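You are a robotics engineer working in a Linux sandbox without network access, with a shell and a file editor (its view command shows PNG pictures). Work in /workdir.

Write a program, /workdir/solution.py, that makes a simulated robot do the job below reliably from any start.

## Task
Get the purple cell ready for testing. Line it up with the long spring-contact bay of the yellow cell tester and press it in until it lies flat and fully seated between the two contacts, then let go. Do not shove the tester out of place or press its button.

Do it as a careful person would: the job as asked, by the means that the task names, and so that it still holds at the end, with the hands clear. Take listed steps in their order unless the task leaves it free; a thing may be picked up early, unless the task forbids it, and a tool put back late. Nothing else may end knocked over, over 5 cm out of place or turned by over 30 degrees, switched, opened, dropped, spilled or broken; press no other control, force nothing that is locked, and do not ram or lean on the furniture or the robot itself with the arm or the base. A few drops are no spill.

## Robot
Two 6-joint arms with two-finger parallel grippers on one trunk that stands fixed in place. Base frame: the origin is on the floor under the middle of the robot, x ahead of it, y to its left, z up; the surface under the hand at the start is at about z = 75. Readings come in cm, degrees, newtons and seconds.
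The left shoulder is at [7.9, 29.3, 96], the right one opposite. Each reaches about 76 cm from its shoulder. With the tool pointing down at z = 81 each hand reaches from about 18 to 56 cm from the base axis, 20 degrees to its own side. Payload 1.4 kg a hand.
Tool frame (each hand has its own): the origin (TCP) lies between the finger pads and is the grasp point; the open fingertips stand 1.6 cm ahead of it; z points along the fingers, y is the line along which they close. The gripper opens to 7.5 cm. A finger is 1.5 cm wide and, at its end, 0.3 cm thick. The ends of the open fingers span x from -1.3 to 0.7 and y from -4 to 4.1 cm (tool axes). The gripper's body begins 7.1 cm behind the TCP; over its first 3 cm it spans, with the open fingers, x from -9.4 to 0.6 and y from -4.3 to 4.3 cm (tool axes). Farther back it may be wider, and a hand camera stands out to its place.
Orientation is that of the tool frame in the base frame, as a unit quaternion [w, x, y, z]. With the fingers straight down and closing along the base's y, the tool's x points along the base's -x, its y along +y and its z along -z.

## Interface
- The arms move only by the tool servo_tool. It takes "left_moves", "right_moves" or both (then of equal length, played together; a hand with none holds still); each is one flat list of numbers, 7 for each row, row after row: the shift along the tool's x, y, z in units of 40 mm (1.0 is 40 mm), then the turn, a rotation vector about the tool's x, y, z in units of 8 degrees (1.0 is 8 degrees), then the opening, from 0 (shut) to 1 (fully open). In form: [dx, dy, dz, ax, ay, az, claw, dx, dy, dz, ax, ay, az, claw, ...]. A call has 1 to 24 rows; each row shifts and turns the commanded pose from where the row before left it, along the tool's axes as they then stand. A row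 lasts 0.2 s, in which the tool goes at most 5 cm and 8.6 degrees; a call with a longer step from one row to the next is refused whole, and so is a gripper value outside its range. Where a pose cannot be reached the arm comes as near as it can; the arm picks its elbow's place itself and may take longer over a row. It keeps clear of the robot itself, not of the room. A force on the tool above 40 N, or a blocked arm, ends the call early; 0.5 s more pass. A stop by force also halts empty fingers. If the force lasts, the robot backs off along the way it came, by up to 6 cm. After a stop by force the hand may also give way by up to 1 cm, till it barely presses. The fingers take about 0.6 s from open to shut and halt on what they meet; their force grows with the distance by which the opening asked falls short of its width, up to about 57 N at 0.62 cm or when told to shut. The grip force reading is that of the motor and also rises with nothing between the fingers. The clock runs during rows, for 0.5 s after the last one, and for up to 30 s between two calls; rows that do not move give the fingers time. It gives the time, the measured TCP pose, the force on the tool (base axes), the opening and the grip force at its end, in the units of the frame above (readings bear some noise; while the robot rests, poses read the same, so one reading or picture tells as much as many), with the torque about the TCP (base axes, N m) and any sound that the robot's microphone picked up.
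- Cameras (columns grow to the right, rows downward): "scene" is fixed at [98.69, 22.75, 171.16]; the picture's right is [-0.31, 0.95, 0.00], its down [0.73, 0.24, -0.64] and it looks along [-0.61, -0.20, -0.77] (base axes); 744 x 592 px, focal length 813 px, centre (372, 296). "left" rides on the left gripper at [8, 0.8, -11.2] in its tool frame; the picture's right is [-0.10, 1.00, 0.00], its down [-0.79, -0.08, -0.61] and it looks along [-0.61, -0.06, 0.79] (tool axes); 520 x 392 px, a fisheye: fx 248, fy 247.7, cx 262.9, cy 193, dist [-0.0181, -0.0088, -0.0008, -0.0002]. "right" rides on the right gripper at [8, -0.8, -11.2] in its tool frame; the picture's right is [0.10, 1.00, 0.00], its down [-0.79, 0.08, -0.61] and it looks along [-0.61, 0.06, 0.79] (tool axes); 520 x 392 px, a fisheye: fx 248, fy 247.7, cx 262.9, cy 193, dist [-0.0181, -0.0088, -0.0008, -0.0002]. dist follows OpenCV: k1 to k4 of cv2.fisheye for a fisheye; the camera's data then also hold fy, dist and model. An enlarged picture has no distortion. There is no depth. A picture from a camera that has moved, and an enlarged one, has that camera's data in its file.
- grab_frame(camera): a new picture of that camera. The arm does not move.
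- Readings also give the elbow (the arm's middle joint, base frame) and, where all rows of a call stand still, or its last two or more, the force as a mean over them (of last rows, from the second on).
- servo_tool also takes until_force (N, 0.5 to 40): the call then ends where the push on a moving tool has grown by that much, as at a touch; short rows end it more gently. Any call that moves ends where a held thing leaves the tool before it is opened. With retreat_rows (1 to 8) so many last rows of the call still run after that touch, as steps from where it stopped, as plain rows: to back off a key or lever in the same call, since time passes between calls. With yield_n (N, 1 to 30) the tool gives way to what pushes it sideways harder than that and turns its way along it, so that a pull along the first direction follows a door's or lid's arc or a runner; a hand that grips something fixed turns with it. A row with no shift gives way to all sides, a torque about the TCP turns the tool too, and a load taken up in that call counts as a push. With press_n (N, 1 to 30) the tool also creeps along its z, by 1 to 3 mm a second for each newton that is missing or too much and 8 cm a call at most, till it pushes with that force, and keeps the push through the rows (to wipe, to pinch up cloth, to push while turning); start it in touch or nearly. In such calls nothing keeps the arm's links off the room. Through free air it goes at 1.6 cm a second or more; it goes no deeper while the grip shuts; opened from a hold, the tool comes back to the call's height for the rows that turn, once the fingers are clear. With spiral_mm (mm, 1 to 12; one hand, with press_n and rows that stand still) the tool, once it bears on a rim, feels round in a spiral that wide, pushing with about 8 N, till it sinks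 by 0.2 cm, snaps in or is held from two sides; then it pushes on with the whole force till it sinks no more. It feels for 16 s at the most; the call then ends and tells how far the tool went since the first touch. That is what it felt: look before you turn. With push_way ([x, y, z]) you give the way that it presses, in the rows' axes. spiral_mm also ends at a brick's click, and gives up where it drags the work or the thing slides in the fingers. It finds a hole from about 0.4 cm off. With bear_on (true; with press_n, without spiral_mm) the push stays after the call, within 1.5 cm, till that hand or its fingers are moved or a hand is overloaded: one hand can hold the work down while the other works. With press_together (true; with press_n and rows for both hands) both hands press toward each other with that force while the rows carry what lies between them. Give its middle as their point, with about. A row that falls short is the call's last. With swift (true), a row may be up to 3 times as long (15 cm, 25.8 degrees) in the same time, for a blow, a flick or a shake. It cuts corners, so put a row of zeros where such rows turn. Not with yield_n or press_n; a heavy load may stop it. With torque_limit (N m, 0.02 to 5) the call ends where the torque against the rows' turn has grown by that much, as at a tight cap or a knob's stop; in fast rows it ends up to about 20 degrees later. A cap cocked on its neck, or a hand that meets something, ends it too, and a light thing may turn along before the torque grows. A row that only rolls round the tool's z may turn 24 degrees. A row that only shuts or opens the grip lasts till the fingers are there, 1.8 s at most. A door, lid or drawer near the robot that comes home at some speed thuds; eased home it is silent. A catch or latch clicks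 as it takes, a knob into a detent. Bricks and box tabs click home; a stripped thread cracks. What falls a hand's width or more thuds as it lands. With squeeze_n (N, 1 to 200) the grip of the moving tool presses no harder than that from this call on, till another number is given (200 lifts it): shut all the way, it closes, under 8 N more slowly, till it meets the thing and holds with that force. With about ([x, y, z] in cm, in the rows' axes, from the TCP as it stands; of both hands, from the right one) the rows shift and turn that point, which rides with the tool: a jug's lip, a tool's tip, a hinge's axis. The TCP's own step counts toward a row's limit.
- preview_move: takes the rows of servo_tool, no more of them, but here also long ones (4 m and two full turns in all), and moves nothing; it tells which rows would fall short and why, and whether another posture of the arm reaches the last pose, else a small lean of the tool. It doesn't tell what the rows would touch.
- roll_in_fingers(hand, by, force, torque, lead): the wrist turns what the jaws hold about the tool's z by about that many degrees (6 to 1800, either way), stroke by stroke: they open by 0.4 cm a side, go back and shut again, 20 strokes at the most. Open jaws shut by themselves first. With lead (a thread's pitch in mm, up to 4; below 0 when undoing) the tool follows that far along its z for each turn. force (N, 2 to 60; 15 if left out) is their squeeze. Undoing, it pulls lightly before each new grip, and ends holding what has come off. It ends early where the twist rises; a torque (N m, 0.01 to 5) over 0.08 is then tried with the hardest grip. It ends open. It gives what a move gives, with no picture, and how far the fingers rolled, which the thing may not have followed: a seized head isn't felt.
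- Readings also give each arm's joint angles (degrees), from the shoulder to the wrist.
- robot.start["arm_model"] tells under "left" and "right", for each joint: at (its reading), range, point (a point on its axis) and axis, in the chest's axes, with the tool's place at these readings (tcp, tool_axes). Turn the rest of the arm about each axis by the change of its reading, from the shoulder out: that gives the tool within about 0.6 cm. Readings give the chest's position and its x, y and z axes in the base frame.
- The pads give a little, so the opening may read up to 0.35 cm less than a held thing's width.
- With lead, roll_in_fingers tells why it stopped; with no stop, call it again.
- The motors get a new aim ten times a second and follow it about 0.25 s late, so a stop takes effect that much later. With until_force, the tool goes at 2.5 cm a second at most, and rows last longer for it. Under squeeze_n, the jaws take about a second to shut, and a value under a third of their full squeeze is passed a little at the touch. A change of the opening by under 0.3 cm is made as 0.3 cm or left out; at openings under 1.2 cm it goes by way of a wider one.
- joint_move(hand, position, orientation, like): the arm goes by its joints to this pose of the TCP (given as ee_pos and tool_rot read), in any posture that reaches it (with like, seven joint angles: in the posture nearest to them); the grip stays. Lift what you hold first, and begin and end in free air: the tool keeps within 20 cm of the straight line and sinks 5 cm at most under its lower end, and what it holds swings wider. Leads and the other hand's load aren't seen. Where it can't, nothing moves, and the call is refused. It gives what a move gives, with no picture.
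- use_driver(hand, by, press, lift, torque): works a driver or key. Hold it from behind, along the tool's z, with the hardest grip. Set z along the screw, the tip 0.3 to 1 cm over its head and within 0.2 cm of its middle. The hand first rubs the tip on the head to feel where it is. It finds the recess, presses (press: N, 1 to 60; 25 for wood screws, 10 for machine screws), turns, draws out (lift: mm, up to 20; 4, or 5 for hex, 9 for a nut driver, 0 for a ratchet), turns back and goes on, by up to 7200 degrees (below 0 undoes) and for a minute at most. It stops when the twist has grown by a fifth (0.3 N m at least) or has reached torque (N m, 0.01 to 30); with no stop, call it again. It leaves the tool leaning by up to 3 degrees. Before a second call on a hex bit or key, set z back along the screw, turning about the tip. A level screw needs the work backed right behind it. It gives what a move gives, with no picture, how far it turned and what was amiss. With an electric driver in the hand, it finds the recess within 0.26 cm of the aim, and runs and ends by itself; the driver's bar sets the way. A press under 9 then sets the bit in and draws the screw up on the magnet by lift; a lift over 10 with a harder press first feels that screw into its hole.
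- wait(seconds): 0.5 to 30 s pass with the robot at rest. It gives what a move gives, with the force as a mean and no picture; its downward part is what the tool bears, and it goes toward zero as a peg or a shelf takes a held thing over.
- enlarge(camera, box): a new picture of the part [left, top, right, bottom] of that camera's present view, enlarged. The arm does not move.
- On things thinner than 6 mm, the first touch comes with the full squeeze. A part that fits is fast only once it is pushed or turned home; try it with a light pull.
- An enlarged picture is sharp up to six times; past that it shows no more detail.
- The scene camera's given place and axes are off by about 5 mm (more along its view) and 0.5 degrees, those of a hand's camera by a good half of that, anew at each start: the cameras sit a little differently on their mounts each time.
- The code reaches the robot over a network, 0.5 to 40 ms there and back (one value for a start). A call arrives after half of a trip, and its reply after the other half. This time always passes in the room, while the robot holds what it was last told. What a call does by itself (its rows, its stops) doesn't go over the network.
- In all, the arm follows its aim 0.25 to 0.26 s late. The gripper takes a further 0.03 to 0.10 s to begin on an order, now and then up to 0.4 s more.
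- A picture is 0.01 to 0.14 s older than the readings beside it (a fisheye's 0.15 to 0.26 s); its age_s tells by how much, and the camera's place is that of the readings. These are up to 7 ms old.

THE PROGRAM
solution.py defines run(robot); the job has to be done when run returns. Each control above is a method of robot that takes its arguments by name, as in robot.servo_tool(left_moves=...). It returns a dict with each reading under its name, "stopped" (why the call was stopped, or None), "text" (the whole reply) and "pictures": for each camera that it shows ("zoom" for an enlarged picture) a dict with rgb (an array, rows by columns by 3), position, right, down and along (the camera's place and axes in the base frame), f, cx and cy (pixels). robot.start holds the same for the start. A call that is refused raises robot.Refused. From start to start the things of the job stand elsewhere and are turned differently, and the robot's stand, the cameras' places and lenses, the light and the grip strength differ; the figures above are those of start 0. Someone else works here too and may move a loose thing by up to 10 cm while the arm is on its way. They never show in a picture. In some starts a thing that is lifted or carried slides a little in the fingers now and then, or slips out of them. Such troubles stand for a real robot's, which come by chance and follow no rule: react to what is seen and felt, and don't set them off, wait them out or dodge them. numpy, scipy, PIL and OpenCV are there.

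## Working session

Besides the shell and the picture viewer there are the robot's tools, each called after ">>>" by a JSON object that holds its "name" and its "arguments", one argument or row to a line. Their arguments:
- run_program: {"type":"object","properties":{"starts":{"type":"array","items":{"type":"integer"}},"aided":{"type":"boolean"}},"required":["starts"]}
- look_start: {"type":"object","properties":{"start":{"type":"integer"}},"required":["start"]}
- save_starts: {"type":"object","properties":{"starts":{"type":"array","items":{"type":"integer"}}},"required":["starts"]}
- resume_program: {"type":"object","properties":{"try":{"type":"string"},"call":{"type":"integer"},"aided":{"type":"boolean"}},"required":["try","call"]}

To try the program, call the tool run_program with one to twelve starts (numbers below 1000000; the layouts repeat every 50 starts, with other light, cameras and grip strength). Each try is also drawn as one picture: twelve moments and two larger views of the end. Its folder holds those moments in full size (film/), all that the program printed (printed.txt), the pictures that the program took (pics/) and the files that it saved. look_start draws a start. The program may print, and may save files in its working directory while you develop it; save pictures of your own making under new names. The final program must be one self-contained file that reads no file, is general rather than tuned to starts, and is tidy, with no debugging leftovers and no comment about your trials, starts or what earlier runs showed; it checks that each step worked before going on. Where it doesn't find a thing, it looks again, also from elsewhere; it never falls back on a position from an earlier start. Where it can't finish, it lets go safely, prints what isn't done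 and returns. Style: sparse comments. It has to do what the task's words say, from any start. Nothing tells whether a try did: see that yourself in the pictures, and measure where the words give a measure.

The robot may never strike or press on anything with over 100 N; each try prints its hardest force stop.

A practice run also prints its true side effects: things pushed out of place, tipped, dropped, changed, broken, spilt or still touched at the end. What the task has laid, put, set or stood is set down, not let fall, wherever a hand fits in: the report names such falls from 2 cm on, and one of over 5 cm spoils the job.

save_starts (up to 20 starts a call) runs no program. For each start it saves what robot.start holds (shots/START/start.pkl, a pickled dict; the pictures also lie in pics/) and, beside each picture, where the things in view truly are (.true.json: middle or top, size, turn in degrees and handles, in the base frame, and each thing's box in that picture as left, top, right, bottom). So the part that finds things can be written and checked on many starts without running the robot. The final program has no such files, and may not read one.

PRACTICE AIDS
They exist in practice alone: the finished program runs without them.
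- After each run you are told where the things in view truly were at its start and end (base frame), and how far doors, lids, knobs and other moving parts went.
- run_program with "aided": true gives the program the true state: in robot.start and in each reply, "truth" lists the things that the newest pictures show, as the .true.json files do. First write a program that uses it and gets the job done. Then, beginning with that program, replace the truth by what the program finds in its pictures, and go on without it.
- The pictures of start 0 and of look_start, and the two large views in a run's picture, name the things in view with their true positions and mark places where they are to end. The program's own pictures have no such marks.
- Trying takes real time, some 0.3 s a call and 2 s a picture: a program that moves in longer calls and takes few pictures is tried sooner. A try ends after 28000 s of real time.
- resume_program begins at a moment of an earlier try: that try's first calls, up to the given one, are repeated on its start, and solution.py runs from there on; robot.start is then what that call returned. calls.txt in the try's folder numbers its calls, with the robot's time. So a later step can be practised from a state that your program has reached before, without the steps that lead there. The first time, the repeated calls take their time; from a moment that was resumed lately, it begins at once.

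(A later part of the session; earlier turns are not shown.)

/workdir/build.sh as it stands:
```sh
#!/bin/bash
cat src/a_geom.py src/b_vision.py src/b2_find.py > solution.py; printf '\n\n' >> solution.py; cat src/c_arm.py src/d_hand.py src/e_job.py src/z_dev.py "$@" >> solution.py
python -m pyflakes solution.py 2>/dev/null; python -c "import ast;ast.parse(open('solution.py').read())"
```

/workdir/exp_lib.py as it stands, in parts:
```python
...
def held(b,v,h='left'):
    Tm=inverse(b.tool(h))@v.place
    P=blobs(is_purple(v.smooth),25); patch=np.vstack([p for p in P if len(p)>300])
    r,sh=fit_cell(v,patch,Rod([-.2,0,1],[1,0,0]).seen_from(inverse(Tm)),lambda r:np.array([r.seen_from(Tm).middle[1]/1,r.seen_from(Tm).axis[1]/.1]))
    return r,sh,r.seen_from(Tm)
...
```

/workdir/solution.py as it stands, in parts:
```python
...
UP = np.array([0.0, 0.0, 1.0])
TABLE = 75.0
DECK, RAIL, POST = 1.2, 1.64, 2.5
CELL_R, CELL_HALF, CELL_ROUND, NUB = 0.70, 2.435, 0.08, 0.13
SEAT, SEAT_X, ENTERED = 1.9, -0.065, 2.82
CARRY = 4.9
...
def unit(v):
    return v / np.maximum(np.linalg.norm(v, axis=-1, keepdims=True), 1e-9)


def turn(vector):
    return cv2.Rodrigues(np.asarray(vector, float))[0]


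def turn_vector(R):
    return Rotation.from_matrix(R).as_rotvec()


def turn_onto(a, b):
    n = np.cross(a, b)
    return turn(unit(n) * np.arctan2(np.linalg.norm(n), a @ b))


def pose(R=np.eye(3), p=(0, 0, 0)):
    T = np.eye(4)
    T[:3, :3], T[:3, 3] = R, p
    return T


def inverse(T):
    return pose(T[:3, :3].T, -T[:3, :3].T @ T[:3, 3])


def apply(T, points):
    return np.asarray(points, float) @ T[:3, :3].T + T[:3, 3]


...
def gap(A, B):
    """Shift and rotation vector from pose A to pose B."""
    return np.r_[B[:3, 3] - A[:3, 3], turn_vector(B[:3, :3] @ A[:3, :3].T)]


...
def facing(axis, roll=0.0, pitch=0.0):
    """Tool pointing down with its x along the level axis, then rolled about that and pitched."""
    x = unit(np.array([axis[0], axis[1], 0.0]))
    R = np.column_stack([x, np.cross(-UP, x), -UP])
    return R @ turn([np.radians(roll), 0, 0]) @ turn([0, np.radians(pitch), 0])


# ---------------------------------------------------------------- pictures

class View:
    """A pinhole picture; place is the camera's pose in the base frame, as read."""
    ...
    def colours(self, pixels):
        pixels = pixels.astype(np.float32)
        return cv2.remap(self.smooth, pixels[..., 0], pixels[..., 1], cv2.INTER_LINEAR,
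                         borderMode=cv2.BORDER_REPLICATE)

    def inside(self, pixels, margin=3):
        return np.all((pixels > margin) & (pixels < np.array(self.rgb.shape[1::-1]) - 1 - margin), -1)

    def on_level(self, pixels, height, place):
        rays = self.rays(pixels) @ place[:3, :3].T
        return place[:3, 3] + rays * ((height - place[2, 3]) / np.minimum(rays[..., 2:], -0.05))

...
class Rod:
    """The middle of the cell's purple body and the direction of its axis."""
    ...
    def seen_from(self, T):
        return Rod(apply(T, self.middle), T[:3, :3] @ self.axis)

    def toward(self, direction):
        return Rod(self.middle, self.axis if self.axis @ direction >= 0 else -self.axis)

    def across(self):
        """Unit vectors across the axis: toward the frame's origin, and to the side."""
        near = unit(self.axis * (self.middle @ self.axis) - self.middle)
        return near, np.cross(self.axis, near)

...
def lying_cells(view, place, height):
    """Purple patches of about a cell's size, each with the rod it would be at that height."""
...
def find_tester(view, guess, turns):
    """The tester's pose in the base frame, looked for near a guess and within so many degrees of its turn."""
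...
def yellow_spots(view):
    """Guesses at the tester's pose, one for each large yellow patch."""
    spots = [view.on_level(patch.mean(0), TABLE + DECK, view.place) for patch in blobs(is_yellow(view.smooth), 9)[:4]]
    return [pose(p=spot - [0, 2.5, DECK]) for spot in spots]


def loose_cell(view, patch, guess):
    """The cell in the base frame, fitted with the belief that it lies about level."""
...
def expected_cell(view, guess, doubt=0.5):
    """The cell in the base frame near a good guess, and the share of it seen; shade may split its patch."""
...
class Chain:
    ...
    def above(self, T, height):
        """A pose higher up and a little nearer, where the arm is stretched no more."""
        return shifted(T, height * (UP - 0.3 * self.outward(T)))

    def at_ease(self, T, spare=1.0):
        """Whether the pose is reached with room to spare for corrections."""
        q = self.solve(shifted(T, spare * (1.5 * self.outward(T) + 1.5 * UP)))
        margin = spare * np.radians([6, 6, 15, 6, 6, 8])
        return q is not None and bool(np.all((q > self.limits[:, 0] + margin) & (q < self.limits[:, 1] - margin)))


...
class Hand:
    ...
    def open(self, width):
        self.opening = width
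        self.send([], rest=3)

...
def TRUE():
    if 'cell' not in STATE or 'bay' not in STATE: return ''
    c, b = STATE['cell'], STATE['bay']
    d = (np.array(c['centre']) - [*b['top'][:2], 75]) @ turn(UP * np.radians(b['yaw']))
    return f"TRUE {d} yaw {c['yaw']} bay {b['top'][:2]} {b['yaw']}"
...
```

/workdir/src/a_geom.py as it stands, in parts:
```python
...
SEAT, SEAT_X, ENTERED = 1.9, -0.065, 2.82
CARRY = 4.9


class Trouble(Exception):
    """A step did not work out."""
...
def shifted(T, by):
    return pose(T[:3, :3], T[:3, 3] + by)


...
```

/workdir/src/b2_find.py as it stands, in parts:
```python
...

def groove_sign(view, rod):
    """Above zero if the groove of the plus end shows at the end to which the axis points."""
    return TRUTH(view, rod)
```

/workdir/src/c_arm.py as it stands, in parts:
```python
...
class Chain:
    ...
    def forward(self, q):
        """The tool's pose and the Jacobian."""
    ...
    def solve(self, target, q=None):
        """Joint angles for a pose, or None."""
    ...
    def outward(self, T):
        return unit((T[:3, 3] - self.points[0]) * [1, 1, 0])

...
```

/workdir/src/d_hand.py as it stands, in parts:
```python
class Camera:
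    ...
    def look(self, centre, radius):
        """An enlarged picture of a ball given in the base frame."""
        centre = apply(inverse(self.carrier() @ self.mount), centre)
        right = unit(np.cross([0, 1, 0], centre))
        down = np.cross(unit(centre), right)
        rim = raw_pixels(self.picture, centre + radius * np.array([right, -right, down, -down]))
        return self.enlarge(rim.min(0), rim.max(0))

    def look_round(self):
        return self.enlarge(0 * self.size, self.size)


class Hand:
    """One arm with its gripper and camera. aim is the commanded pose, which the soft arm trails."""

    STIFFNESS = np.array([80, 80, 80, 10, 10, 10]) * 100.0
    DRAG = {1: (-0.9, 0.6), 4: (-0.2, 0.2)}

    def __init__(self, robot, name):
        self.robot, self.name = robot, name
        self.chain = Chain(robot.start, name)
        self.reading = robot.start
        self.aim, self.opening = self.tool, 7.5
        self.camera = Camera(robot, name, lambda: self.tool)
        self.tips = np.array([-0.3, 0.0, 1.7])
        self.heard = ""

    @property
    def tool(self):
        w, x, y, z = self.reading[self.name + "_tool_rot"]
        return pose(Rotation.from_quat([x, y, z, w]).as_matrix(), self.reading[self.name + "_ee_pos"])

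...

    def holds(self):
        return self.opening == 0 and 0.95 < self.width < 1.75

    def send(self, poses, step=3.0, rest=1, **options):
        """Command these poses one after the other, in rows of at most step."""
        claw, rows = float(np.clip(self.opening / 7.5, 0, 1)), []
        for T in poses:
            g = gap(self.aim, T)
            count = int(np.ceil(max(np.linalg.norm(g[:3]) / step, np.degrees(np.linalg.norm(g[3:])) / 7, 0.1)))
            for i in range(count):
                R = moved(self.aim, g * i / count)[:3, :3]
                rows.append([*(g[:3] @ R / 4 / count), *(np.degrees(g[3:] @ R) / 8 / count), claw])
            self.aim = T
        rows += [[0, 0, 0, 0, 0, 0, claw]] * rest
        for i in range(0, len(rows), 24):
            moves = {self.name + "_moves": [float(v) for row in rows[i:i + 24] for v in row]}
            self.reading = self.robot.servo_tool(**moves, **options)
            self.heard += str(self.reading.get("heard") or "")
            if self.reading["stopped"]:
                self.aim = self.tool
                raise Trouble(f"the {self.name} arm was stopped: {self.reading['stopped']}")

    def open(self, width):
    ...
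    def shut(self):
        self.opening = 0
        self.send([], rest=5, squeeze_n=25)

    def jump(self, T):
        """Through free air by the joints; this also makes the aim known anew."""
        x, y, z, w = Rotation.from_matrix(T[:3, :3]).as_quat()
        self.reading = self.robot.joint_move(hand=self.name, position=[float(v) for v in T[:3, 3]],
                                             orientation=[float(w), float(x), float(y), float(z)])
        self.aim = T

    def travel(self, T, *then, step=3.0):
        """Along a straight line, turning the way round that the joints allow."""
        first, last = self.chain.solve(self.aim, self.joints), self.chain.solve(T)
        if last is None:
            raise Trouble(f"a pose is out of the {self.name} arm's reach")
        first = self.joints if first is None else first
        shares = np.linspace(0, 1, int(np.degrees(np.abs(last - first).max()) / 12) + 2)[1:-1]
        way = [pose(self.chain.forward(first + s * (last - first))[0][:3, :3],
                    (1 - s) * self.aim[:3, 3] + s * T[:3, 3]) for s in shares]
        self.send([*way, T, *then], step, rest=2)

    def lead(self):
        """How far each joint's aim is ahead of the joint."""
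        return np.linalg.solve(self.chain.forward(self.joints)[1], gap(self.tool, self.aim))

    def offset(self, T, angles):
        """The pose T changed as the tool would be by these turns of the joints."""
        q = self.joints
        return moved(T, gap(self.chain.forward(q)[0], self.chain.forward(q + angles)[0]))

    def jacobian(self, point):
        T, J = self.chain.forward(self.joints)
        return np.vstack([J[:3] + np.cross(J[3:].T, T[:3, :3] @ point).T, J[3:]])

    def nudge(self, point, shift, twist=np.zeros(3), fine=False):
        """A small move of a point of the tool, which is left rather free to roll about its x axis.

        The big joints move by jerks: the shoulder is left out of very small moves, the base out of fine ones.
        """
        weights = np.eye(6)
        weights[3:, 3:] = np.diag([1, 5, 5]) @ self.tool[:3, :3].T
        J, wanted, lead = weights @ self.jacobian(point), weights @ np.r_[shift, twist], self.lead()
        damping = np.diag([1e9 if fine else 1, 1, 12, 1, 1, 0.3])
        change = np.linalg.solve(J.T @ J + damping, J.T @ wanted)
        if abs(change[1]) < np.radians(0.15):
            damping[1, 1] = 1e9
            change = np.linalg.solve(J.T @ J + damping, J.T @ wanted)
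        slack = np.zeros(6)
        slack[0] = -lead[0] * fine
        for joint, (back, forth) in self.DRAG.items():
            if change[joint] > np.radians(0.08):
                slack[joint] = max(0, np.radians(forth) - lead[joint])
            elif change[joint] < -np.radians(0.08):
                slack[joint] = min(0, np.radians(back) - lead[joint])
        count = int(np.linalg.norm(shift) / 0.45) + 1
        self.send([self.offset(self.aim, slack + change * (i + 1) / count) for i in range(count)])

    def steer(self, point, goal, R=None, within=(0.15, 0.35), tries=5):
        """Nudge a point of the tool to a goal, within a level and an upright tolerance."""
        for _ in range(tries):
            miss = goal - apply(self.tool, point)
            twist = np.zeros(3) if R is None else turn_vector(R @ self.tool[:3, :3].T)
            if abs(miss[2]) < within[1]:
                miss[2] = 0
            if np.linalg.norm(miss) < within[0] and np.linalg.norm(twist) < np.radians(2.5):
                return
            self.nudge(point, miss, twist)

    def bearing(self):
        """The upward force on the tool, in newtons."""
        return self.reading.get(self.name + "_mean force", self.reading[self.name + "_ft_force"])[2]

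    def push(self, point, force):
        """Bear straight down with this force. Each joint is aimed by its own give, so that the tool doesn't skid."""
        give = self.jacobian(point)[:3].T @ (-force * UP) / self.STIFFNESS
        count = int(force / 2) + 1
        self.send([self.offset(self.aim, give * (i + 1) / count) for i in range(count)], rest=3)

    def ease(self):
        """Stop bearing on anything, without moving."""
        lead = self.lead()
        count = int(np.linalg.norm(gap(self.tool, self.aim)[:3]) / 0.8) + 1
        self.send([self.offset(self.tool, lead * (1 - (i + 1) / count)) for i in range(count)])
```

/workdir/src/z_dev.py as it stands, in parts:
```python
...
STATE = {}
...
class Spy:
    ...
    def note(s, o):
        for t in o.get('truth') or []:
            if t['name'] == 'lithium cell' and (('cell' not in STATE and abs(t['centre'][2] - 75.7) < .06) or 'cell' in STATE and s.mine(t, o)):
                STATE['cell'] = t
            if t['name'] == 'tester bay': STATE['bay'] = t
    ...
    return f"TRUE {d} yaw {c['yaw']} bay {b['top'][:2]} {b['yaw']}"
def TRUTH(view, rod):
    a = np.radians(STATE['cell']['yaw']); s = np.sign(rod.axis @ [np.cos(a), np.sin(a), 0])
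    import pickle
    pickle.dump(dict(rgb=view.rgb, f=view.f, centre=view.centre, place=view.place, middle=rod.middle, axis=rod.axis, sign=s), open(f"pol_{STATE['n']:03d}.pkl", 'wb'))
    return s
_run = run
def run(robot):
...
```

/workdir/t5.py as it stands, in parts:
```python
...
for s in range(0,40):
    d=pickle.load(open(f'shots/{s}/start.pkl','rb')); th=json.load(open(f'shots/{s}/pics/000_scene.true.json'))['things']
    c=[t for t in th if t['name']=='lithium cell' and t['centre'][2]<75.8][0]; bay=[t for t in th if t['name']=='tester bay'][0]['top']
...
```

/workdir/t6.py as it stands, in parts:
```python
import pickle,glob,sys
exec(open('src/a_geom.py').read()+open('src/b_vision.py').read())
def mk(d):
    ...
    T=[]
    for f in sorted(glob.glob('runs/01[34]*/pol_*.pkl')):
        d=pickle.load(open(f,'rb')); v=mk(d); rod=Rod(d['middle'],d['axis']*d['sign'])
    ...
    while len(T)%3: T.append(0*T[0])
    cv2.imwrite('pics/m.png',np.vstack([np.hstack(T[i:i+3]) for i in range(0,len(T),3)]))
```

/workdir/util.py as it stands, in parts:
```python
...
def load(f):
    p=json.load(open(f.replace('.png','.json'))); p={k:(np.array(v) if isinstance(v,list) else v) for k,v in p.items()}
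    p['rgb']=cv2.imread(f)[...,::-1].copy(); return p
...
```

```bash
cd /workdir && python - <<'EOF'
s=open('src/b2_find.py').read()
i=s.index('def groove_sign')
s=s[:i]+'''def plus_ahead(view, rod):
    """Above zero if the axis points to the plus end, which has a groove and toward which the print runs."""
    seen = rod.seen_from(inverse(view.place))
    along, angles = np.arange(-2.6, 2.601, 0.02), np.radians(np.arange(-60, 61, 3))
    ring = CELL_R * np.column_stack([np.cos(angles), np.sin(angles)]) @ seen.across()
    skin = view.colours(view.pixels(seen.middle + ring[:, None] + along[:, None] * seen.axis))
    light = np.log(skin.mean(-1) + 5)
    ripple = np.median(np.abs(gaussian_filter1d(light, 1, axis=1) - gaussian_filter1d(light, 3, axis=1)), 0)
    ahead, behind = (ripple[np.abs(along - end) < 0.11].mean() + 0.001 for end in (2.14, -2.14))

    pale = skin[..., 1] / (skin[..., 2] + 10)
    ink = np.clip(pale - np.percentile(pale[:, np.abs(along) < 2.2], 30, axis=1, keepdims=True), 0, 0.3)
    ink = (ink - cv2.morphologyEx(ink, cv2.MORPH_OPEN, np.ones((1, 17))))[:, np.abs(along) < 2.05]
    ink = np.pad(cv2.blur(ink, (9, 3)), ((20, 20), (0, 0))).astype(np.float32)
    span = along[np.abs(along) < 1.91]
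    words = np.zeros((33, len(span)), np.float32)
    for row, first, last in ((4, -1.58, -0.02), (4, 0.35, 1.08), (4, 1.27, 1.65), (18, -1.1, -0.22), (18, -0.05, 1.1)):
        words[row:row + 11, (span > first) & (span < last)] = 1
    words = (words - words.mean()) / np.linalg.norm(words - words.mean()) / (np.linalg.norm(ink) + 1)
    forth, back = (cv2.matchTemplate(ink, w.astype(np.float32), cv2.TM_CCORR).max() for w in (words, words[::-1, ::-1]))
    POL(view, rod, np.log(ahead / behind), 6 * (forth - back))
    return np.log(ahead / behind) + 6 * (forth - back)


def bare_places(view, cell):
    """Places on the bare table round the cell, with room for the fingers, nearest first."""
    steps = np.arange(-100, 101) / 4
    x, y = np.meshgrid(steps, steps)
    grid = cell.middle * [1, 1, 0] + np.stack([x, y, TABLE + 0 * x], -1)
    pixels = view.pixels(apply(inverse(view.place), grid))
    light = cv2.GaussianBlur(np.log(view.colours(pixels) + 25), (0, 0), 0.8)
    rough = np.hypot(*np.gradient(light, axis=(0, 1))).max(-1) > 0.085
    own = np.hypot(x, y) < 4
    room = cv2.distanceTransform((~rough & view.inside(pixels) | own).astype(np.uint8), cv2.DIST_L2, 5) / 4
    labels = cv2.connectedComponents((room > 1.5).astype(np.uint8))[1]
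    fit = (labels == labels[100, 100]) & (room > 6) & (x % 2 == 0) & (y % 2 == 0)
    DEBUG.update(rough=rough, fit=fit, top=view.colours(pixels))
    return grid[fit][np.argsort(np.hypot(x, y)[fit])] + CELL_R * UP
'''
open('src/b2_find.py','w').write(s)
z=open('src/z_dev.py').read()
i,j=z.index('def TRUTH'),z.index('_run = run')
z=z[:i]+'''DEBUG = {}
def POL(view, rod, groove, text):
    s = 0
    if 'cell' in STATE:
        a = np.radians(STATE['cell']['yaw']); s = np.sign(rod.axis @ [np.cos(a), np.sin(a), 0])
        import pickle
        if s * (groove + text) < 0.7:
            pickle.dump(dict(rgb=view.rgb, f=view.f, centre=view.centre, place=view.place, middle=rod.middle, axis=rod.axis, sign=s), open(f"pol_{STATE['n']:03d}.pkl", 'wb'))
    log(f'  POL {"true" if s else "raw"} groove {(s or 1) * groove:.2f} text {(s or 1) * text:.2f}')
'''+z[j:]
open('src/z_dev.py','w').write(z)
EOF
./build.sh; cat > t8.py <<'EOF'
import pickle,json,time,glob
exec(open('solution.py').read())
def log(*a): pass
def POL(v,r,g,t): print(round(g,2),round(t,2),end=' | ')
def mk(d):
    v=View.__new__(View); v.rgb=d['rgb']; v.f=d['f']; v.centre=d['centre']; v.place=d['place']; v.smooth=cv2.GaussianBlur(v.rgb.astype(np.float32),(0,0),1.0); return v
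for f in sorted(glob.glob('runs/01[34]*/pol_*.pkl')):
    d=pickle.load(open(f,'rb')); plus_ahead(mk(d),Rod(d['middle'],d['axis']*d['sign']))
T=[]
for s in range(0,40):
    d=pickle.load(open(f'shots/{s}/start.pkl','rb')); th=json.load(open(f'shots/{s}/pics/000_scene.true.json'))['things']
    c=[t for t in th if t['name']=='lithium cell' and t['centre'][2]<75.8][0]
    v=View(d['pictures']['scene']); L=lying_cells(v,v.place,75.7)
    cell=L[0][1] if L else Rod(c['centre'],[1,0,0])
    P=bare_places(v,cell)
    im=DEBUG['top'].astype(np.uint8).copy(); im[DEBUG['rough']]=(255,0,0); im[cv2.dilate(DEBUG['fit'].astype(np.uint8),np.ones((3,3)))>0]=(0,255,0)
    im=im[...,::-1].copy(); cv2.putText(im,str(s),(2,12),0,.45,(255,255,0)); T.append(im)
cv2.imwrite('pics/m.png',np.vstack([np.hstack(T[i:i+8]) for i in range(0,40,8)]))
EOF
python t8.py; python -c "
import cv2,glob
for f in sorted(glob.glob('/workdir/runs/014_start3/pics/*zoom*.png'))[:4]: print(f,cv2.imread(f).shape)"
```

```text
0.74 1.04 | 0.7 0.86 | 0.91 1.28 | 1.54 1.19 | 1.03 0.99 | 1.69 1.18 | 1.25 1.3 | 1.45 1.19 | 1.74 1.17 | 1.71 0.86 | 0.55 0.15 | 1.37 1.14 | 1.17 1.02 | 1.55 1.01 | 1.09 1.0 | 1.16 0.89 | 1.59 1.19 | 0.57 1.21 | 1.46 1.23 | 1.59 1.32 | /workdir/runs/014_start3/pics/001_zoom.png (592, 744, 3)
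/workdir/runs/014_start3/pics/002_zoom.png (592, 744, 3)
/workdir/runs/014_start3/pics/003_zoom.png (592, 744, 3)
/workdir/runs/014_start3/pics/007_zoom.png (520, 520, 3)
```

View /workdir/pics/m.png

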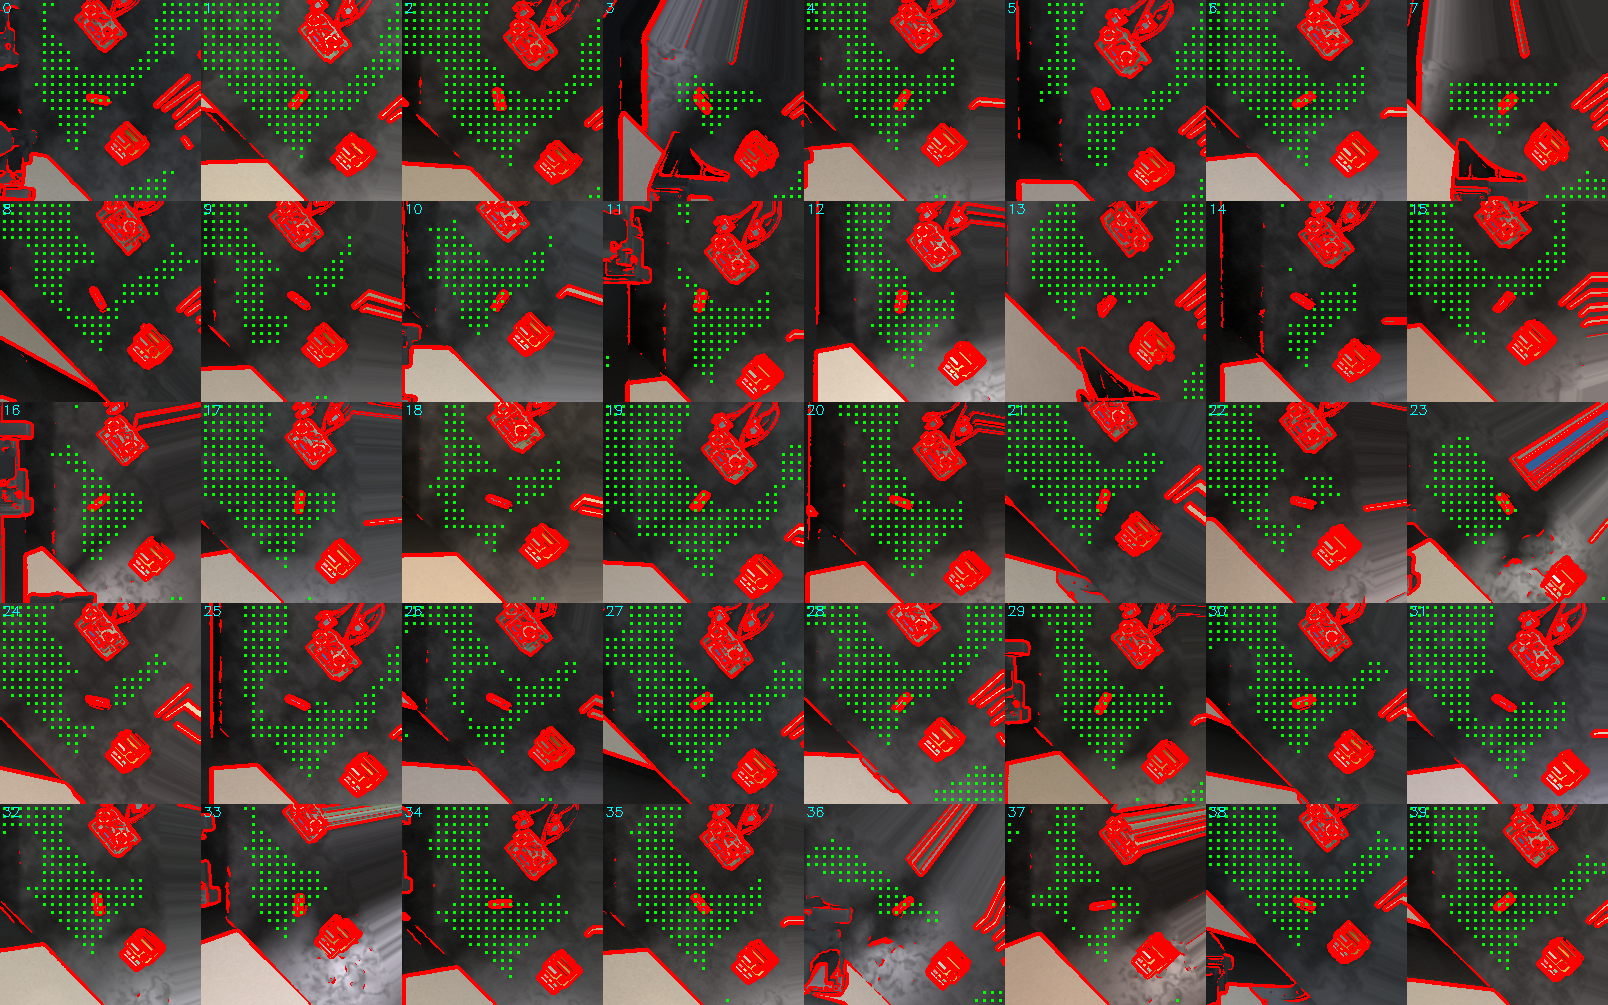

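```bash
cd /workdir && python - <<'EOF'
s=open('src/b2_find.py').read()
s=s.replace("max(-1) > 0.085","max(-1) > 0.1").replace("np.hypot(x, y) < 4\n","np.hypot(x, y) < 4.8\n")
open('src/b2_find.py','w').write(s)

s=open('src/c_arm.py').read()
s=s.rstrip('\n')+'''

    def route(self, start, q, goal):
        """Poses from start to goal as the joints would go, but changing height evenly and never overstretched."""
        last = self.solve(goal)
        if last is None:
            raise Trouble("a pose is out of reach")
        way = []
        for share in np.linspace(0, 1, int(np.degrees(np.abs(last - q).max()) / 10) + 2)[1:-1]:
            angles = q + share * (last - q)
            T = self.forward(angles)[0]
            T[2, 3] = start[2, 3] + share * (goal[2, 3] - start[2, 3])
            for _ in range(10):
                if self.solve(shifted(T, 0.5 * self.outward(T)), angles) is not None:
                    break
                T = shifted(T, -0.5 * self.outward(T))
            way.append(T)
        return [*way, goal]


'''
open('src/c_arm.py','w').write(s)

s=open('src/d_hand.py').read()
s=s.replace('''            if self.reading["stopped"]:
                self.aim = self.tool
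                raise Trouble(f"the {self.name} arm was stopped: {self.reading['stopped']}")
''','''            if self.reading["stopped"] or "out of reach" in self.reading["text"]:
                self.aim, self.lost = self.tool, True
                raise Trouble(f"the {self.name} arm was stopped: {self.reading['stopped'] or 'out of reach'}")
''')
s=s.replace('''        self.heard = ""

    @property''','''        self.heard, self.lost = "", False

    @property''')
s=s.replace('''        self.aim = T

    def travel''','''        self.aim, self.lost = T, False

    def travel''')
i,j=s.index('    def travel'),s.index('    def lead')
s=s[:i]+'''    def travel(self, T, *then, step=3.0):
        q = self.chain.solve(self.aim, self.joints)
        self.send([*self.chain.route(self.aim, self.joints if q is None else q, T), *then], step, rest=2)

'''+s[j:]
i,j=s.index('    def nudge'),s.index('    def steer')
s=s[:i]+'''    def nudge(self, point, shift, twist=np.zeros(3), joints=ALL, rest=1):
        """A small move of a point of the tool by these joints; the tool is left rather free to roll about its x axis.

        The big joints move by jerks, so the shoulder is left out of very small moves, and joints that are
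        left out are relieved so that they don't creep.
        """
        weights, used = np.eye(6), np.isin(range(6), joints)
        weights[3:, 3:] = np.diag([1, 5, 5]) @ self.tool[:3, :3].T
        if joints == WRIST:
            weights[2, 2] = 0.05
        J, wanted, lead = weights @ self.jacobian(point), weights @ np.r_[shift, twist], self.lead()
        damping = np.diag(np.where(used, [1, 1, 12, 1, 1, 0.3], 1e9))
        change = np.linalg.solve(J.T @ J + damping, J.T @ wanted)
        if abs(change[1]) < np.radians(0.15):
            damping[1, 1] = 1e9
            change = np.linalg.solve(J.T @ J + damping, J.T @ wanted)
        slack = np.where(used, 0, self.RELIEF * (np.radians([0, -0.15, 0, 0, 0, 0]) - lead))
        for joint, (back, forth) in self.DRAG.items():
            if change[joint] > np.radians(0.08):
                slack[joint] = max(0, np.radians(forth) - lead[joint])
            elif change[joint] < -np.radians(0.08):
                slack[joint] = min(0, np.radians(back) - lead[joint])
        count = int(np.linalg.norm(shift) / 0.45) + 1
        self.send([self.offset(self.aim, slack + change * (i + 1) / count) for i in range(count)], rest=rest)

'''+s[j:]
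s=s.replace('''    DRAG = {1: (-0.9, 0.6), 4: (-0.2, 0.2)}
''','''    DRAG = {1: (-0.9, 0.6), 4: (-0.2, 0.2)}
    RELIEF = np.array([1, 0.6, 0, 0, 0.5, 0.5])
''')
s=s.lstrip('\n')
open('src/d_hand.py','w').write(s)
s=open('src/a_geom.py').read()
s=s.replace("CARRY = 4.9\n","CARRY = 4.9\nALL, PLANE, WRIST = (0, 1, 2, 3, 4, 5), (1, 2, 3), (3, 4, 5)\n")
open('src/a_geom.py','w').write(s)
EOF
head -5 src/d_hand.py; tail -5 src/c_arm.py
```

```text
class Camera:
    def __init__(self, robot, name, carrier=lambda: np.eye(4)):
        self.robot, self.name, self.carrier = robot, name, carrier
        self.picture = robot.start["pictures"][name]
        self.mount = inverse(carrier()) @ camera_pose(self.picture)
                T = shifted(T, -0.5 * self.outward(T))
            way.append(T)
        return [*way, goal]
```

```bash
cd /workdir && cat > src/e_job.py <<'EOF'


# ---------------------------------------------------------------- planning

class Grip:
    """A way to hold the cell: with the hand's camera over the plus end (side 1) or the minus end (-1)."""

    def __init__(self, hand, side, pitch, roll=0):
        self.hand, self.side, self.pitch, self.roll = hand, side, pitch, roll

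    def on(self, cell):
        R = facing(self.side * cell.axis, self.roll, self.pitch)
        return pose(R, cell.middle - R @ self.hand.pinch)

    def leaning_to(self, cell, most, spare=1.0):
        """This grip with the least roll that reaches the cell, or None."""
        outward = self.hand.chain.outward(pose(p=cell.middle))
        way = 1 if facing(self.side * cell.axis, 10)[:3, 2] @ outward > 0 else -1
        for roll in way * np.arange(0, most + 1, 4):
            grip = Grip(self.hand, self.side, self.pitch, roll)
            if self.hand.chain.at_ease(grip.on(cell), spare):
                return grip
        return None


def possible_grips(hands, cell, most_pitch, most_roll, spare):
    """Grips that reach the cell, the most upright first."""
    grips = [Grip(hand, side, pitch).leaning_to(cell, most_roll, spare)
             for hand in hands for side in (1, -1) for pitch in range(-most_pitch, most_pitch + 1, 4)]
    return sorted((grip for grip in grips if grip), key=lambda grip: abs(grip.pitch) + abs(grip.roll))


def best_grip(grips, goal, most_roll, spare):
    """Of these grips, the one that brings the cell to the goal with the least leaning in all."""
    best, least = None, np.inf
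    for grip in grips:
        cost = abs(grip.pitch) + abs(grip.roll)
        there = grip.leaning_to(goal, most_roll, spare) if cost < least else None
        if there and cost + 0.5 * abs(there.roll) < least:
            best, least = grip, cost + 0.5 * abs(there.roll)
    return best


# ---------------------------------------------------------------- the job

class Job:
    def __init__(self, robot):
        self.robot = robot
        self.hands = [Hand(robot, "left"), Hand(robot, "right")]
        self.scene = Camera(robot, "scene")
        self.tester = self.cell = self.taken_from = None
        self.sureness, self.spare, self.floor = 0.0, 1.0, TABLE

    @property
    def bay(self):
        return Rod(apply(self.tester, [SEAT_X, 0, SEAT]), self.tester[:3, 0])

    @property
    def mouth(self):
        return Rod(self.bay.middle + 1.5 * UP, self.bay.axis)

    def over_tester(self, point, margin=0.0):
        x, y, _ = apply(inverse(self.tester), point)
        return abs(x) < 3.8 + margin and abs(y - 2.55) < 4.05 + margin

    def in_bay(self):
        """Whether the cell lies between the contacts, the right way round."""
        rod = self.cell.seen_from(inverse(self.tester))
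        x, y, z = rod.middle
        return (abs(x - SEAT_X) < 0.3 and abs(y) < 0.5 and rod.axis[0] > 0 and abs(rod.axis[1]) < 0.15
                and z + CELL_HALF * abs(rod.axis[2]) < ENTERED)

    def seated(self):
        rod = self.cell.seen_from(inverse(self.tester))
        return self.in_bay() and abs(rod.middle[1]) < 0.2 and rod.middle[2] + CELL_HALF * abs(rod.axis[2]) < SEAT + 0.25

    # ------------------------------------------------------------ finding

    def note_cell(self, view, rod):
        """Take this as the cell, its axis toward the plus end; earlier views count if it has kept its place."""
        if self.cell is None or abs(rod.axis @ self.cell.axis) < 0.9 or np.linalg.norm(rod.middle - self.cell.middle) > 4:
            self.sureness = 0.0
        else:
            rod = rod.toward(self.cell.axis)
        sureness = 0.7 * self.sureness + plus_ahead(view, rod)
        self.cell, self.sureness = rod.toward(sureness * rod.axis), abs(sureness)
        log('cell', self.cell.middle, self.cell.axis, round(self.sureness, 1))

    def spot_tester(self, camera, whole):
        for guess in yellow_spots(whole):
            tester = find_tester(camera.look(apply(guess, [0, 2.5, DECK]), 8), guess, 180)
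            if tester is not None:
                eye = whole.place[:3, 3]
                origin = eye + (tester[:3, 3] - eye) * (eye[2] - TABLE) / (eye[2] - tester[2, 3])
                self.tester = pose(turn_onto(tester[:3, 2], UP) @ tester[:3, :3], origin)
                log('tester', self.tester[:3, 3], self.tester[:3, 0])
                return True
        return False

    def spot_cell(self, camera, whole):
        for _, guess in lying_cells(whole, whole.place, TABLE + CELL_R):
            view = camera.look(guess.middle, 5)
            for patch, guess in lying_cells(view, view.place, TABLE + CELL_R)[:1]:
                rod = loose_cell(view, patch, guess)
                if rod is not None:
                    ends = view.pixels(apply(inverse(view.place), rod.middle + np.outer([-2, 2], rod.axis)))
                    a, b = view.on_level(ends, TABLE + SEAT + 0.3, view.place)
                    if not self.over_tester((a + b) / 2):
                        a, b = view.on_level(ends, TABLE + CELL_R, view.place)
                    self.note_cell(view, rod)
                    self.cell = Rod((a + b) / 2, b - a).toward(self.cell.axis)
                    return True
        return False

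    def park(self, hand):
        place = hand.chain.points[0] * [1, 1.15, 0] + [19, 0, TABLE + 23]
        if not hand.held and np.linalg.norm(hand.tool[:3, 3] - place) > 3:
            hand.jump(pose(facing([-1, 0]), place))

    def outlooks(self):
        """Cameras to look with: that of the scene, then the hands' from several places."""
        yield self.scene
        for hand in self.hands:
            if hand.held:
                yield hand.camera
            self.park(hand)
        yield self.scene
        for hand in self.hands:
            if not any(other.held for other in self.hands):
                inward = -np.sign(hand.chain.points[0][1])
                for x, y, axis in ((42, 0, (-1, 0)), (36, 8, (0, inward)), (44, 14, (-0.5, -inward))):
                    hand.jump(pose(facing(axis), [x, -inward * y, TABLE + 15]))
                    yield hand.camera
                self.park(hand)

    def survey(self, need_cell):
        need_tester = True
        for camera in self.outlooks():
            whole = camera.look_round()
            need_tester = need_tester and not self.spot_tester(camera, whole)
            need_cell = need_cell and (need_tester or not self.spot_cell(camera, whole))
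            if not need_tester and not need_cell:
                return
        raise Trouble(f"the {'tester' if need_tester else 'cell'} is not to be seen")

    def see_tester(self, hand):
        view = hand.camera.look(apply(self.tester, [0, 1.8, 2]), 5.5)
        tester = find_tester(view, self.tester, 0)
        if tester is None:
            raise Trouble("the tester is not where it was")
        self.tester = tester
        return view

    def see_on_tester(self, hand):
        """The tester and the cell on it, from one picture."""
        guess = self.cell.seen_from(inverse(self.tester))
        view = self.see_tester(hand)
        self.cell = guess.seen_from(self.tester)
        rod, share = expected_cell(view, self.cell)
        if share < 0.35:
            raise Trouble("the cell is not where it was")
        self.note_cell(view, rod)
        log('on tester', self.cell.seen_from(inverse(self.tester)).middle, self.cell.seen_from(inverse(self.tester)).axis, round(share, 2), TRUE())

    def see_loose(self, hand, radius):
        if self.over_tester(self.cell.middle, 1):
            return self.see_on_tester(hand)
        for radius in (radius, 13):
            view = hand.camera.look(self.cell.middle, radius)
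            for patch, guess in lying_cells(view, view.place, self.cell.middle[2]):
                rod = loose_cell(view, patch, guess)
                if rod is not None:
                    return self.note_cell(view, rod)
        raise Trouble("the cell is not where it was")

    def see_held(self, hand, view=None):
        """Find the cell in the fingers anew, for it may have slid."""
        if hand.holds():
            view = view or hand.camera.look(apply(hand.tool, hand.pinch), 4)
            rod, share = expected_cell(view, hand.held.seen_from(hand.tool), 0.3)
            hand.held = rod.seen_from(inverse(hand.tool))
            log('  held', hand.held.middle, hand.held.axis, round(share, 2), hand.width)
            if share > 0.2 and np.linalg.norm(hand.held.middle - hand.pinch) < 3:
                return rod
        raise Trouble("the cell is not in the fingers")

    # ------------------------------------------------------------ picking up

    def plan(self):
        """A grip, and where to lay the cell for a new grip if none takes it straight to the bay."""
        on_tester = self.over_tester(self.cell.middle)
        grips = possible_grips(self.hands, self.cell, 12, 36 if on_tester else 12, self.spare)
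        grip = best_grip(grips, self.mouth, 36, self.spare)
        if grip:
            return grip, None
        grips = grips or possible_grips(self.hands, self.cell, 32, 20, 0.5)
        for hand in self.hands:
            self.park(hand)
        for place in bare_places(self.scene.look_round(), self.cell)[:120] if grips else ():
            for angle in (0, 180, 45, -45, 135, -135, 90, -90):
                there = Rod(place, turn(np.radians(angle) * UP) @ self.bay.axis)
                if best_grip(possible_grips(self.hands, there, 0, 0, self.spare + 1), self.mouth, 36, self.spare):
                    grip = best_grip(grips[:6], there, 8, self.spare)
                    if grip:
                        return grip, there
        raise Trouble("no hand can bring the cell to the bay")

    def approach(self, grip):
        hand, chain = grip.hand, grip.hand.chain
        for other in self.hands:
            if other is not hand:
                self.park(other)
        hand.opening = 3.0
        T = grip.on(self.cell)
        hand.travel(chain.above(T, 8), chain.above(T, 5))
        for _ in range(3):
            self.see_loose(hand, 6)
            change, T = gap(T, grip.on(self.cell)), grip.on(self.cell)
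            if not chain.at_ease(T, 0.2):
                self.spare += 0.3
                raise Trouble("the cell is out of reach")
            if np.linalg.norm(change[:2]) < 2.5 and np.linalg.norm(change[3:]) < 0.25:
                hand.send([shifted(T, 2.4 * UP)], 1.5, rest=2)
                return self.see_loose(hand, 4)
            hand.travel(chain.above(T, 5))
        raise Trouble("the cell does not keep its place")

    def touch_down(self, hand, point, goal):
        """Lower till the tool comes to rest on something, keeping a point of it over the goal."""
        stalls = 0
        for _ in range(14):
            before = apply(hand.tool, point)
            hand.nudge(point, (goal - before) * [1, 1, 0] - 0.4 * UP)
            log('  down', apply(hand.tool, point) - goal, np.degrees(hand.lead()), hand.bearing())
            stalls = stalls + 1 if before[2] - apply(hand.tool, point)[2] < 0.1 else 0
            if stalls > 1 and hand.bearing() > 2.8 or stalls > 2:
                return hand.ease()
        raise Trouble("the fingers met nothing")

    def pick(self, grip):
        hand, cell = grip.hand, self.cell
        R = turn_onto(unit(cell.axis * [1, 1, 0]), cell.axis) @ grip.on(cell)[:3, :3]
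        hand.steer(hand.pinch, cell.middle + 1.6 * UP, R, (0.2, 0.5))
        hand.steer(hand.pinch, cell.middle + 0.7 * UP, R, (0.2, 0.3), 2)
        height = apply(inverse(self.tester), cell.middle)[2] if self.over_tester(cell.middle) else CELL_R
        if height > RAIL:
            hand.open(2.2)
            hand.steer(hand.pinch, cell.middle + max(0.2, 2.5 - height) * UP, R, (0.15, 0.12))
        else:
            self.taken_from = cell
            self.touch_down(hand, hand.pinch, cell.middle)
            if abs(grip.roll) > 5:
                hand.open(2.0)
                self.touch_down(hand, hand.pinch, cell.middle)
        width = hand.opening
        hand.shut()
        log('shut', hand.width, apply(hand.tool, hand.pinch) - cell.middle)
        hand.held = Rod(hand.pinch, R.T @ cell.axis)
        self.floor = self.see_held(hand).middle[2] - height
        middle = hand.held.middle
        if height < RAIL:
            depth = (CELL_R - (width / 2 + 0.3) * abs(R[2, 1]) - 0.4 * abs(R[2, 0])) / abs(R[2, 2])
            hand.tips = np.array([hand.tips[0], middle[1], middle[2] + depth])
        hand.nudge(middle, 1.5 * UP)
        hand.send([hand.chain.above(hand.aim, self.floor + CARRY - apply(hand.aim, middle)[2])], 1.5)
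        self.see_held(hand)

    def carry(self, hand, goal, most_roll):
        """Bring the held cell level above the goal; gives the grip that it then has."""
        side = np.sign(hand.held.axis[0])
        pitch = np.degrees(np.arcsin(side * hand.held.axis[2]))
        grip = Grip(hand, side, pitch).leaning_to(goal, most_roll) or Grip(hand, side, pitch).leaning_to(goal, most_roll, 0.4)
        if grip is None:
            raise Trouble("the cell cannot be brought there with this grip")
        log('carry', side, grip.roll, pitch)
        R = grip.on(goal)[:3, :3]
        hand.travel(pose(R, np.r_[goal.middle[:2], self.floor + CARRY] - R @ hand.held.middle), step=2.0)
        return grip

    def let_go(self, hand):
        self.cell, hand.held = hand.held.seen_from(hand.tool), None
        hand.open(2.1)
        start, back = apply(hand.tool, hand.tips), -hand.tool[:3, 2]
        for rise in (0.9, 1.9):
            hand.nudge(hand.tips, start + rise * back - apply(hand.tool, hand.tips))
        hand.open(3.5)

    def set_down(self, hand, place):
        self.carry(hand, place, 20)
        self.see_held(hand)
        hand.steer(hand.held.middle, np.r_[place.middle[:2], self.floor + 2.2], None, (0.5, 0.5), 3)
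        self.touch_down(hand, hand.held.middle, place.middle)
        self.let_go(hand)

    # ------------------------------------------------------------ putting in

    def insert(self, hand):
        """Lower the cell between the contacts, watching it and the tester in the same picture, and let go."""
        if self.tester[2, 3] == TABLE:
            pass
        low = 2.4 + 0.008 * abs(self.carry(hand, self.mouth, 44).roll)
        bias, stalls, sank_from = -0.01, 0, None
        for _ in range(70):
            cell = self.see_held(hand, self.see_tester(hand))
            middle, axes = hand.held.middle, self.tester[:3, :3]
            x, y, z = apply(inverse(self.tester), cell.middle) - [SEAT_X + bias, 0, 0]
            twist = turn_vector(turn_onto(cell.axis, self.bay.axis))
            skew = np.degrees(np.linalg.norm(twist))
            stalls = stalls + 1 if sank_from is not None and sank_from - z < 0.1 else 0
            sank_from = None
            log('at', np.array([x + bias, y, z]), np.degrees(twist @ axes), 'lead', np.degrees(hand.lead()), hand.bearing(), TRUE())
            if z < ENTERED and abs(x) < 0.3 and abs(y) < 0.5:
                if z < low + 0.1 or stalls > 1:
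                    hand.ease()
                    return self.let_go(hand)
                sank_from = z
                hand.nudge(middle, axes @ [0, -y, -np.clip(z - low, 0.2, 0.35)], joints=PLANE, rest=2)
            elif z < 3.15 and (stalls > 1 or abs(x) > 0.09 or abs(y) > 0.4):
                log('blocked', x + bias, z)
                if stalls > 1 and abs(x) < 0.09:
                    bias = np.clip(x + bias - 0.09 * np.sign(x + bias + 0.01), -0.14, 0.1)
                hand.ease()
                hand.nudge(middle, axes @ [0, 0, 3.55 - z], joints=PLANE, rest=2)
            elif z > 3.95 or abs(x) > 0.35 or abs(y) > 0.5 or skew > 2.5:
                height = max(3.6, z - 0.8) if np.hypot(x, y) < 0.8 else max(z, 3.9)
                hand.nudge(middle, axes @ [-x, -y, height - z], twist, rest=2)
            elif z > 3.15 and (abs(x) > 0.05 or abs(y) > 0.25):
                hand.nudge(middle, axes @ [-x, -y, 0], twist * UP, WRIST, rest=2)
            else:
                sank_from = z
                hand.nudge(middle, axes @ [0, -y, -np.clip(z - 2.7, 0.35, 0.6)], joints=PLANE, rest=2)
        raise Trouble("the cell would not line up with the bay")

    def press(self, hand, force):
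        """Press on the cell, nearer its higher end, with the tips of the nearly shut fingers astride its back."""
        R, astride = hand.tool[:3, :3], hand.tips + [0, 0, 0.5]
        slope = self.cell.axis @ self.tester[:3, 2]
        goal = self.cell.middle + np.clip(8 * slope, -1, 1) * self.cell.axis
        hand.steer(astride, goal - 0.8 * R[:, 2], R, (0.15, 0.3))
        hand.open(0.9)
        hand.steer(astride, goal - 0.5 * R[:, 2], R, (0.12, 0.35))
        log('astride', (apply(hand.tool, astride) - goal) @ self.tester[:3, :3], hand.width, TRUE())
        hand.heard = ""
        hand.nudge(astride, goal - apply(hand.tool, astride) - 0.3 * UP)
        log('touch', (apply(hand.tool, astride) - goal) @ self.tester[:3, :3], np.degrees(hand.lead()), hand.bearing(), hand.heard, TRUE())
        hand.push(astride, force)
        log('pushed', (apply(hand.tool, astride) - goal) @ self.tester[:3, :3], np.degrees(hand.lead()), hand.bearing(), hand.heard, hand.width, TRUE())
        hand.ease()
        start = apply(hand.tool, astride)
        for rise in (0.9, 1.8):
            hand.nudge(astride, start + rise * unit(UP - R[:, 2]) - apply(hand.tool, astride))
        hand.open(3.5)

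    def seat(self, hand):
        self.see_on_tester(hand)
        for force in (13, 19, 27):
            if not self.in_bay():
                raise Trouble("the cell does not lie between the contacts")
            self.press(hand, force)
            self.see_on_tester(hand)
            if self.seated():
                return
        raise Trouble("the cell does not go all the way in")

    # ------------------------------------------------------------ the whole

    def attempt(self):
        """Whether the cell is seated; it is not if it was only laid elsewhere."""
        hand = next((hand for hand in self.hands if hand.held), None)
        self.survey(need_cell=hand is None)
        if hand is None:
            grip, place = self.plan()
            hand = grip.hand
            log('plan', hand.name, grip.side, grip.roll, grip.pitch, place and (place.middle, place.axis))
            self.approach(grip)
            if not self.in_bay():
                self.pick(grip)
            if hand.held and place:
                self.set_down(hand, place)
                return False
        if hand.held:
            self.insert(hand)
        self.seat(hand)
        return True

    def withdraw(self):
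        """Bring the hands up into free air; a held cell only as high as it is carried."""
        for hand in self.hands:
            if not hand.holds():
                hand.held = None
            if hand.tool[2, 3] < TABLE + 11:
                if hand.held:
                    rise = self.floor + CARRY - apply(hand.tool, hand.held.middle)[2]
                    hand.send([shifted(hand.aim, max(rise, 0) * UP)], 1.0)
                else:
                    if hand.width > 0.95 and hand.opening < 2:
                        hand.open(2.4)
                    hand.send([hand.chain.above(hand.aim, 3), hand.chain.above(hand.aim, TABLE + 14 - hand.tool[2, 3])])
            if hand.lost:
                hand.jump(hand.tool)

    def run(self):
        problem = None
        for _ in range(10):
            try:
                self.withdraw()
                if self.attempt():
                    self.withdraw()
                    print("The cell is seated in the tester.")
                    return
            except (Trouble, self.robot.Refused) as trouble:
                problem = trouble
                log('TROUBLE', trouble, TRUE())
                print('TROUBLE', trouble)
        print(f"Not done: the cell is not seated, because {problem}.")


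def run(robot):
    Job(robot).run()
EOF
python - <<'EOF'
s=open('/workdir/src/e_job.py').read()
s=s.replace("""        if self.tester[2, 3] == TABLE:
            pass
""","")
open('/workdir/src/e_job.py','w').write(s)
s=open('/workdir/src/d_hand.py').read()
s=s.replace('''self.heard, self.lost = "", False''','''self.held, self.heard, self.lost = None, "", False''')
s=s.replace('''    def holds(self):''','''    @property
    def pinch(self):
        return self.tips - [0, 0, 0.65]

    def holds(self):''')
open('/workdir/src/d_hand.py','w').write(s)
EOF
./build.sh; cat > t5.py <<'EOF'
import pickle,json,time
exec(open('solution.py').read())
def log(*a): pass
class R: pass
for s in range(0,40):
    d=pickle.load(open(f'shots/{s}/start.pkl','rb')); th=json.load(open(f'shots/{s}/pics/000_scene.true.json'))['things']
    c=[t for t in th if t['name']=='lithium cell' and t['centre'][2]<75.8][0]; bay=[t for t in th if t['name']=='tester bay'][0]['top']
    a=np.radians(c['yaw']); ax=np.array([np.cos(a),np.sin(a),0]); r=R(); r.start=d
    t0=time.time(); j=Job(r); j.tester=pose(turn(UP*np.pi/4),[*bay[:2],75]); j.cell=Rod(c['centre'],ax)
    j.park=lambda h:None; j.scene.look_round=lambda:View(d['pictures']['scene'])
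    try:
        g,p=j.plan(); print(s,g.hand.name,g.side,g.roll,g.pitch,p and (j.cell.middle,p.middle,p.axis),round(time.time()-t0,1),end=' | ' if s%4<3 else '\n')
    except Trouble as e: print(s,e)
for h in j.hands:
    inward=-np.sign(h.chain.points[0][1])
    print([h.chain.at_ease(pose(facing(axis),[x,-inward*y,TABLE+15]),.3) for x, y, axis in ((42, 0, (-1, 0)), (36, 8, (0, inward)), (44, 14, (-0.5, -inward)))])
EOF
python t5.py
```

```text
0 left -1 0 0 None 0.1 | 1 right -1 0 0 (array([44.5, -8.1, 75.7]), array([40.5, -4.1, 75.7]), array([0.71, 0.71, 0.  ])) 4.0 | 2 left -1 0 -4 None 0.2 | 3 left 1 0 0 None 0.1
4 left -1 0 -8 None 0.2 | 5 left 1 0 0 None 0.1 | 6 left 1 0 -8 None 0.2 | 7 left 1 0 -8 None 0.3
8 left -1 4 0 None 0.3 | 9 left 1 -4 0 None 0.1 | 10 left -1 0 0 None 0.1 | 11 left 1 0 -4 None 0.1
12 left 1 0 0 None 0.1 | 13 left 1 0 -4 None 0.2 | 14 left 1 0 0 None 0.1 | 15 left -1 0 0 None 0.1
16 left -1 0 0 None 0.1 | 17 right -1 0 0 (array([48.6, -9.1, 75.7]), array([42.6, -3.1, 75.7]), array([0.71, 0.71, 0.  ])) 4.7 | 18 left 1 0 0 None 0.1 | 19 left -1 0 0 None 0.1
20 left -1 0 0 None 0.1 | 21 left -1 0 -4 None 0.3 | 22 left 1 0 0 None 0.1 | 23 left 1 12 0 None 0.3
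24 left -1 4 -12 None 0.2 | 25 left 1 0 0 None 0.1 | 26 left 1 0 0 None 0.1 | 27 right 1 0 0 (array([ 41.6, -14.8,  75.7]), array([35.6, -8.8, 75.7]), array([-0.71, -0.71,  0.  ])) 7.5
28 left 1 0 -4 None 0.2 | 29 left -1 0 -4 None 0.2 | 30 left -1 0 -4 None 0.2 | 31 left 1 -12 0 None 0.3
32 left -1 0 -4 None 0.2 | 33 left -1 0 0 None 0.1 | 34 left 1 8 0 None 0.2 | 35 left 1 0 0 None 0.1
36 no hand can bring the cell to the bay
37 left -1 0 -4 None 0.2 | 38 left 1 -4 0 None 0.2 | 39 left 1 0 -8 None 0.3
[False, False, True]
[False, False, True]
```

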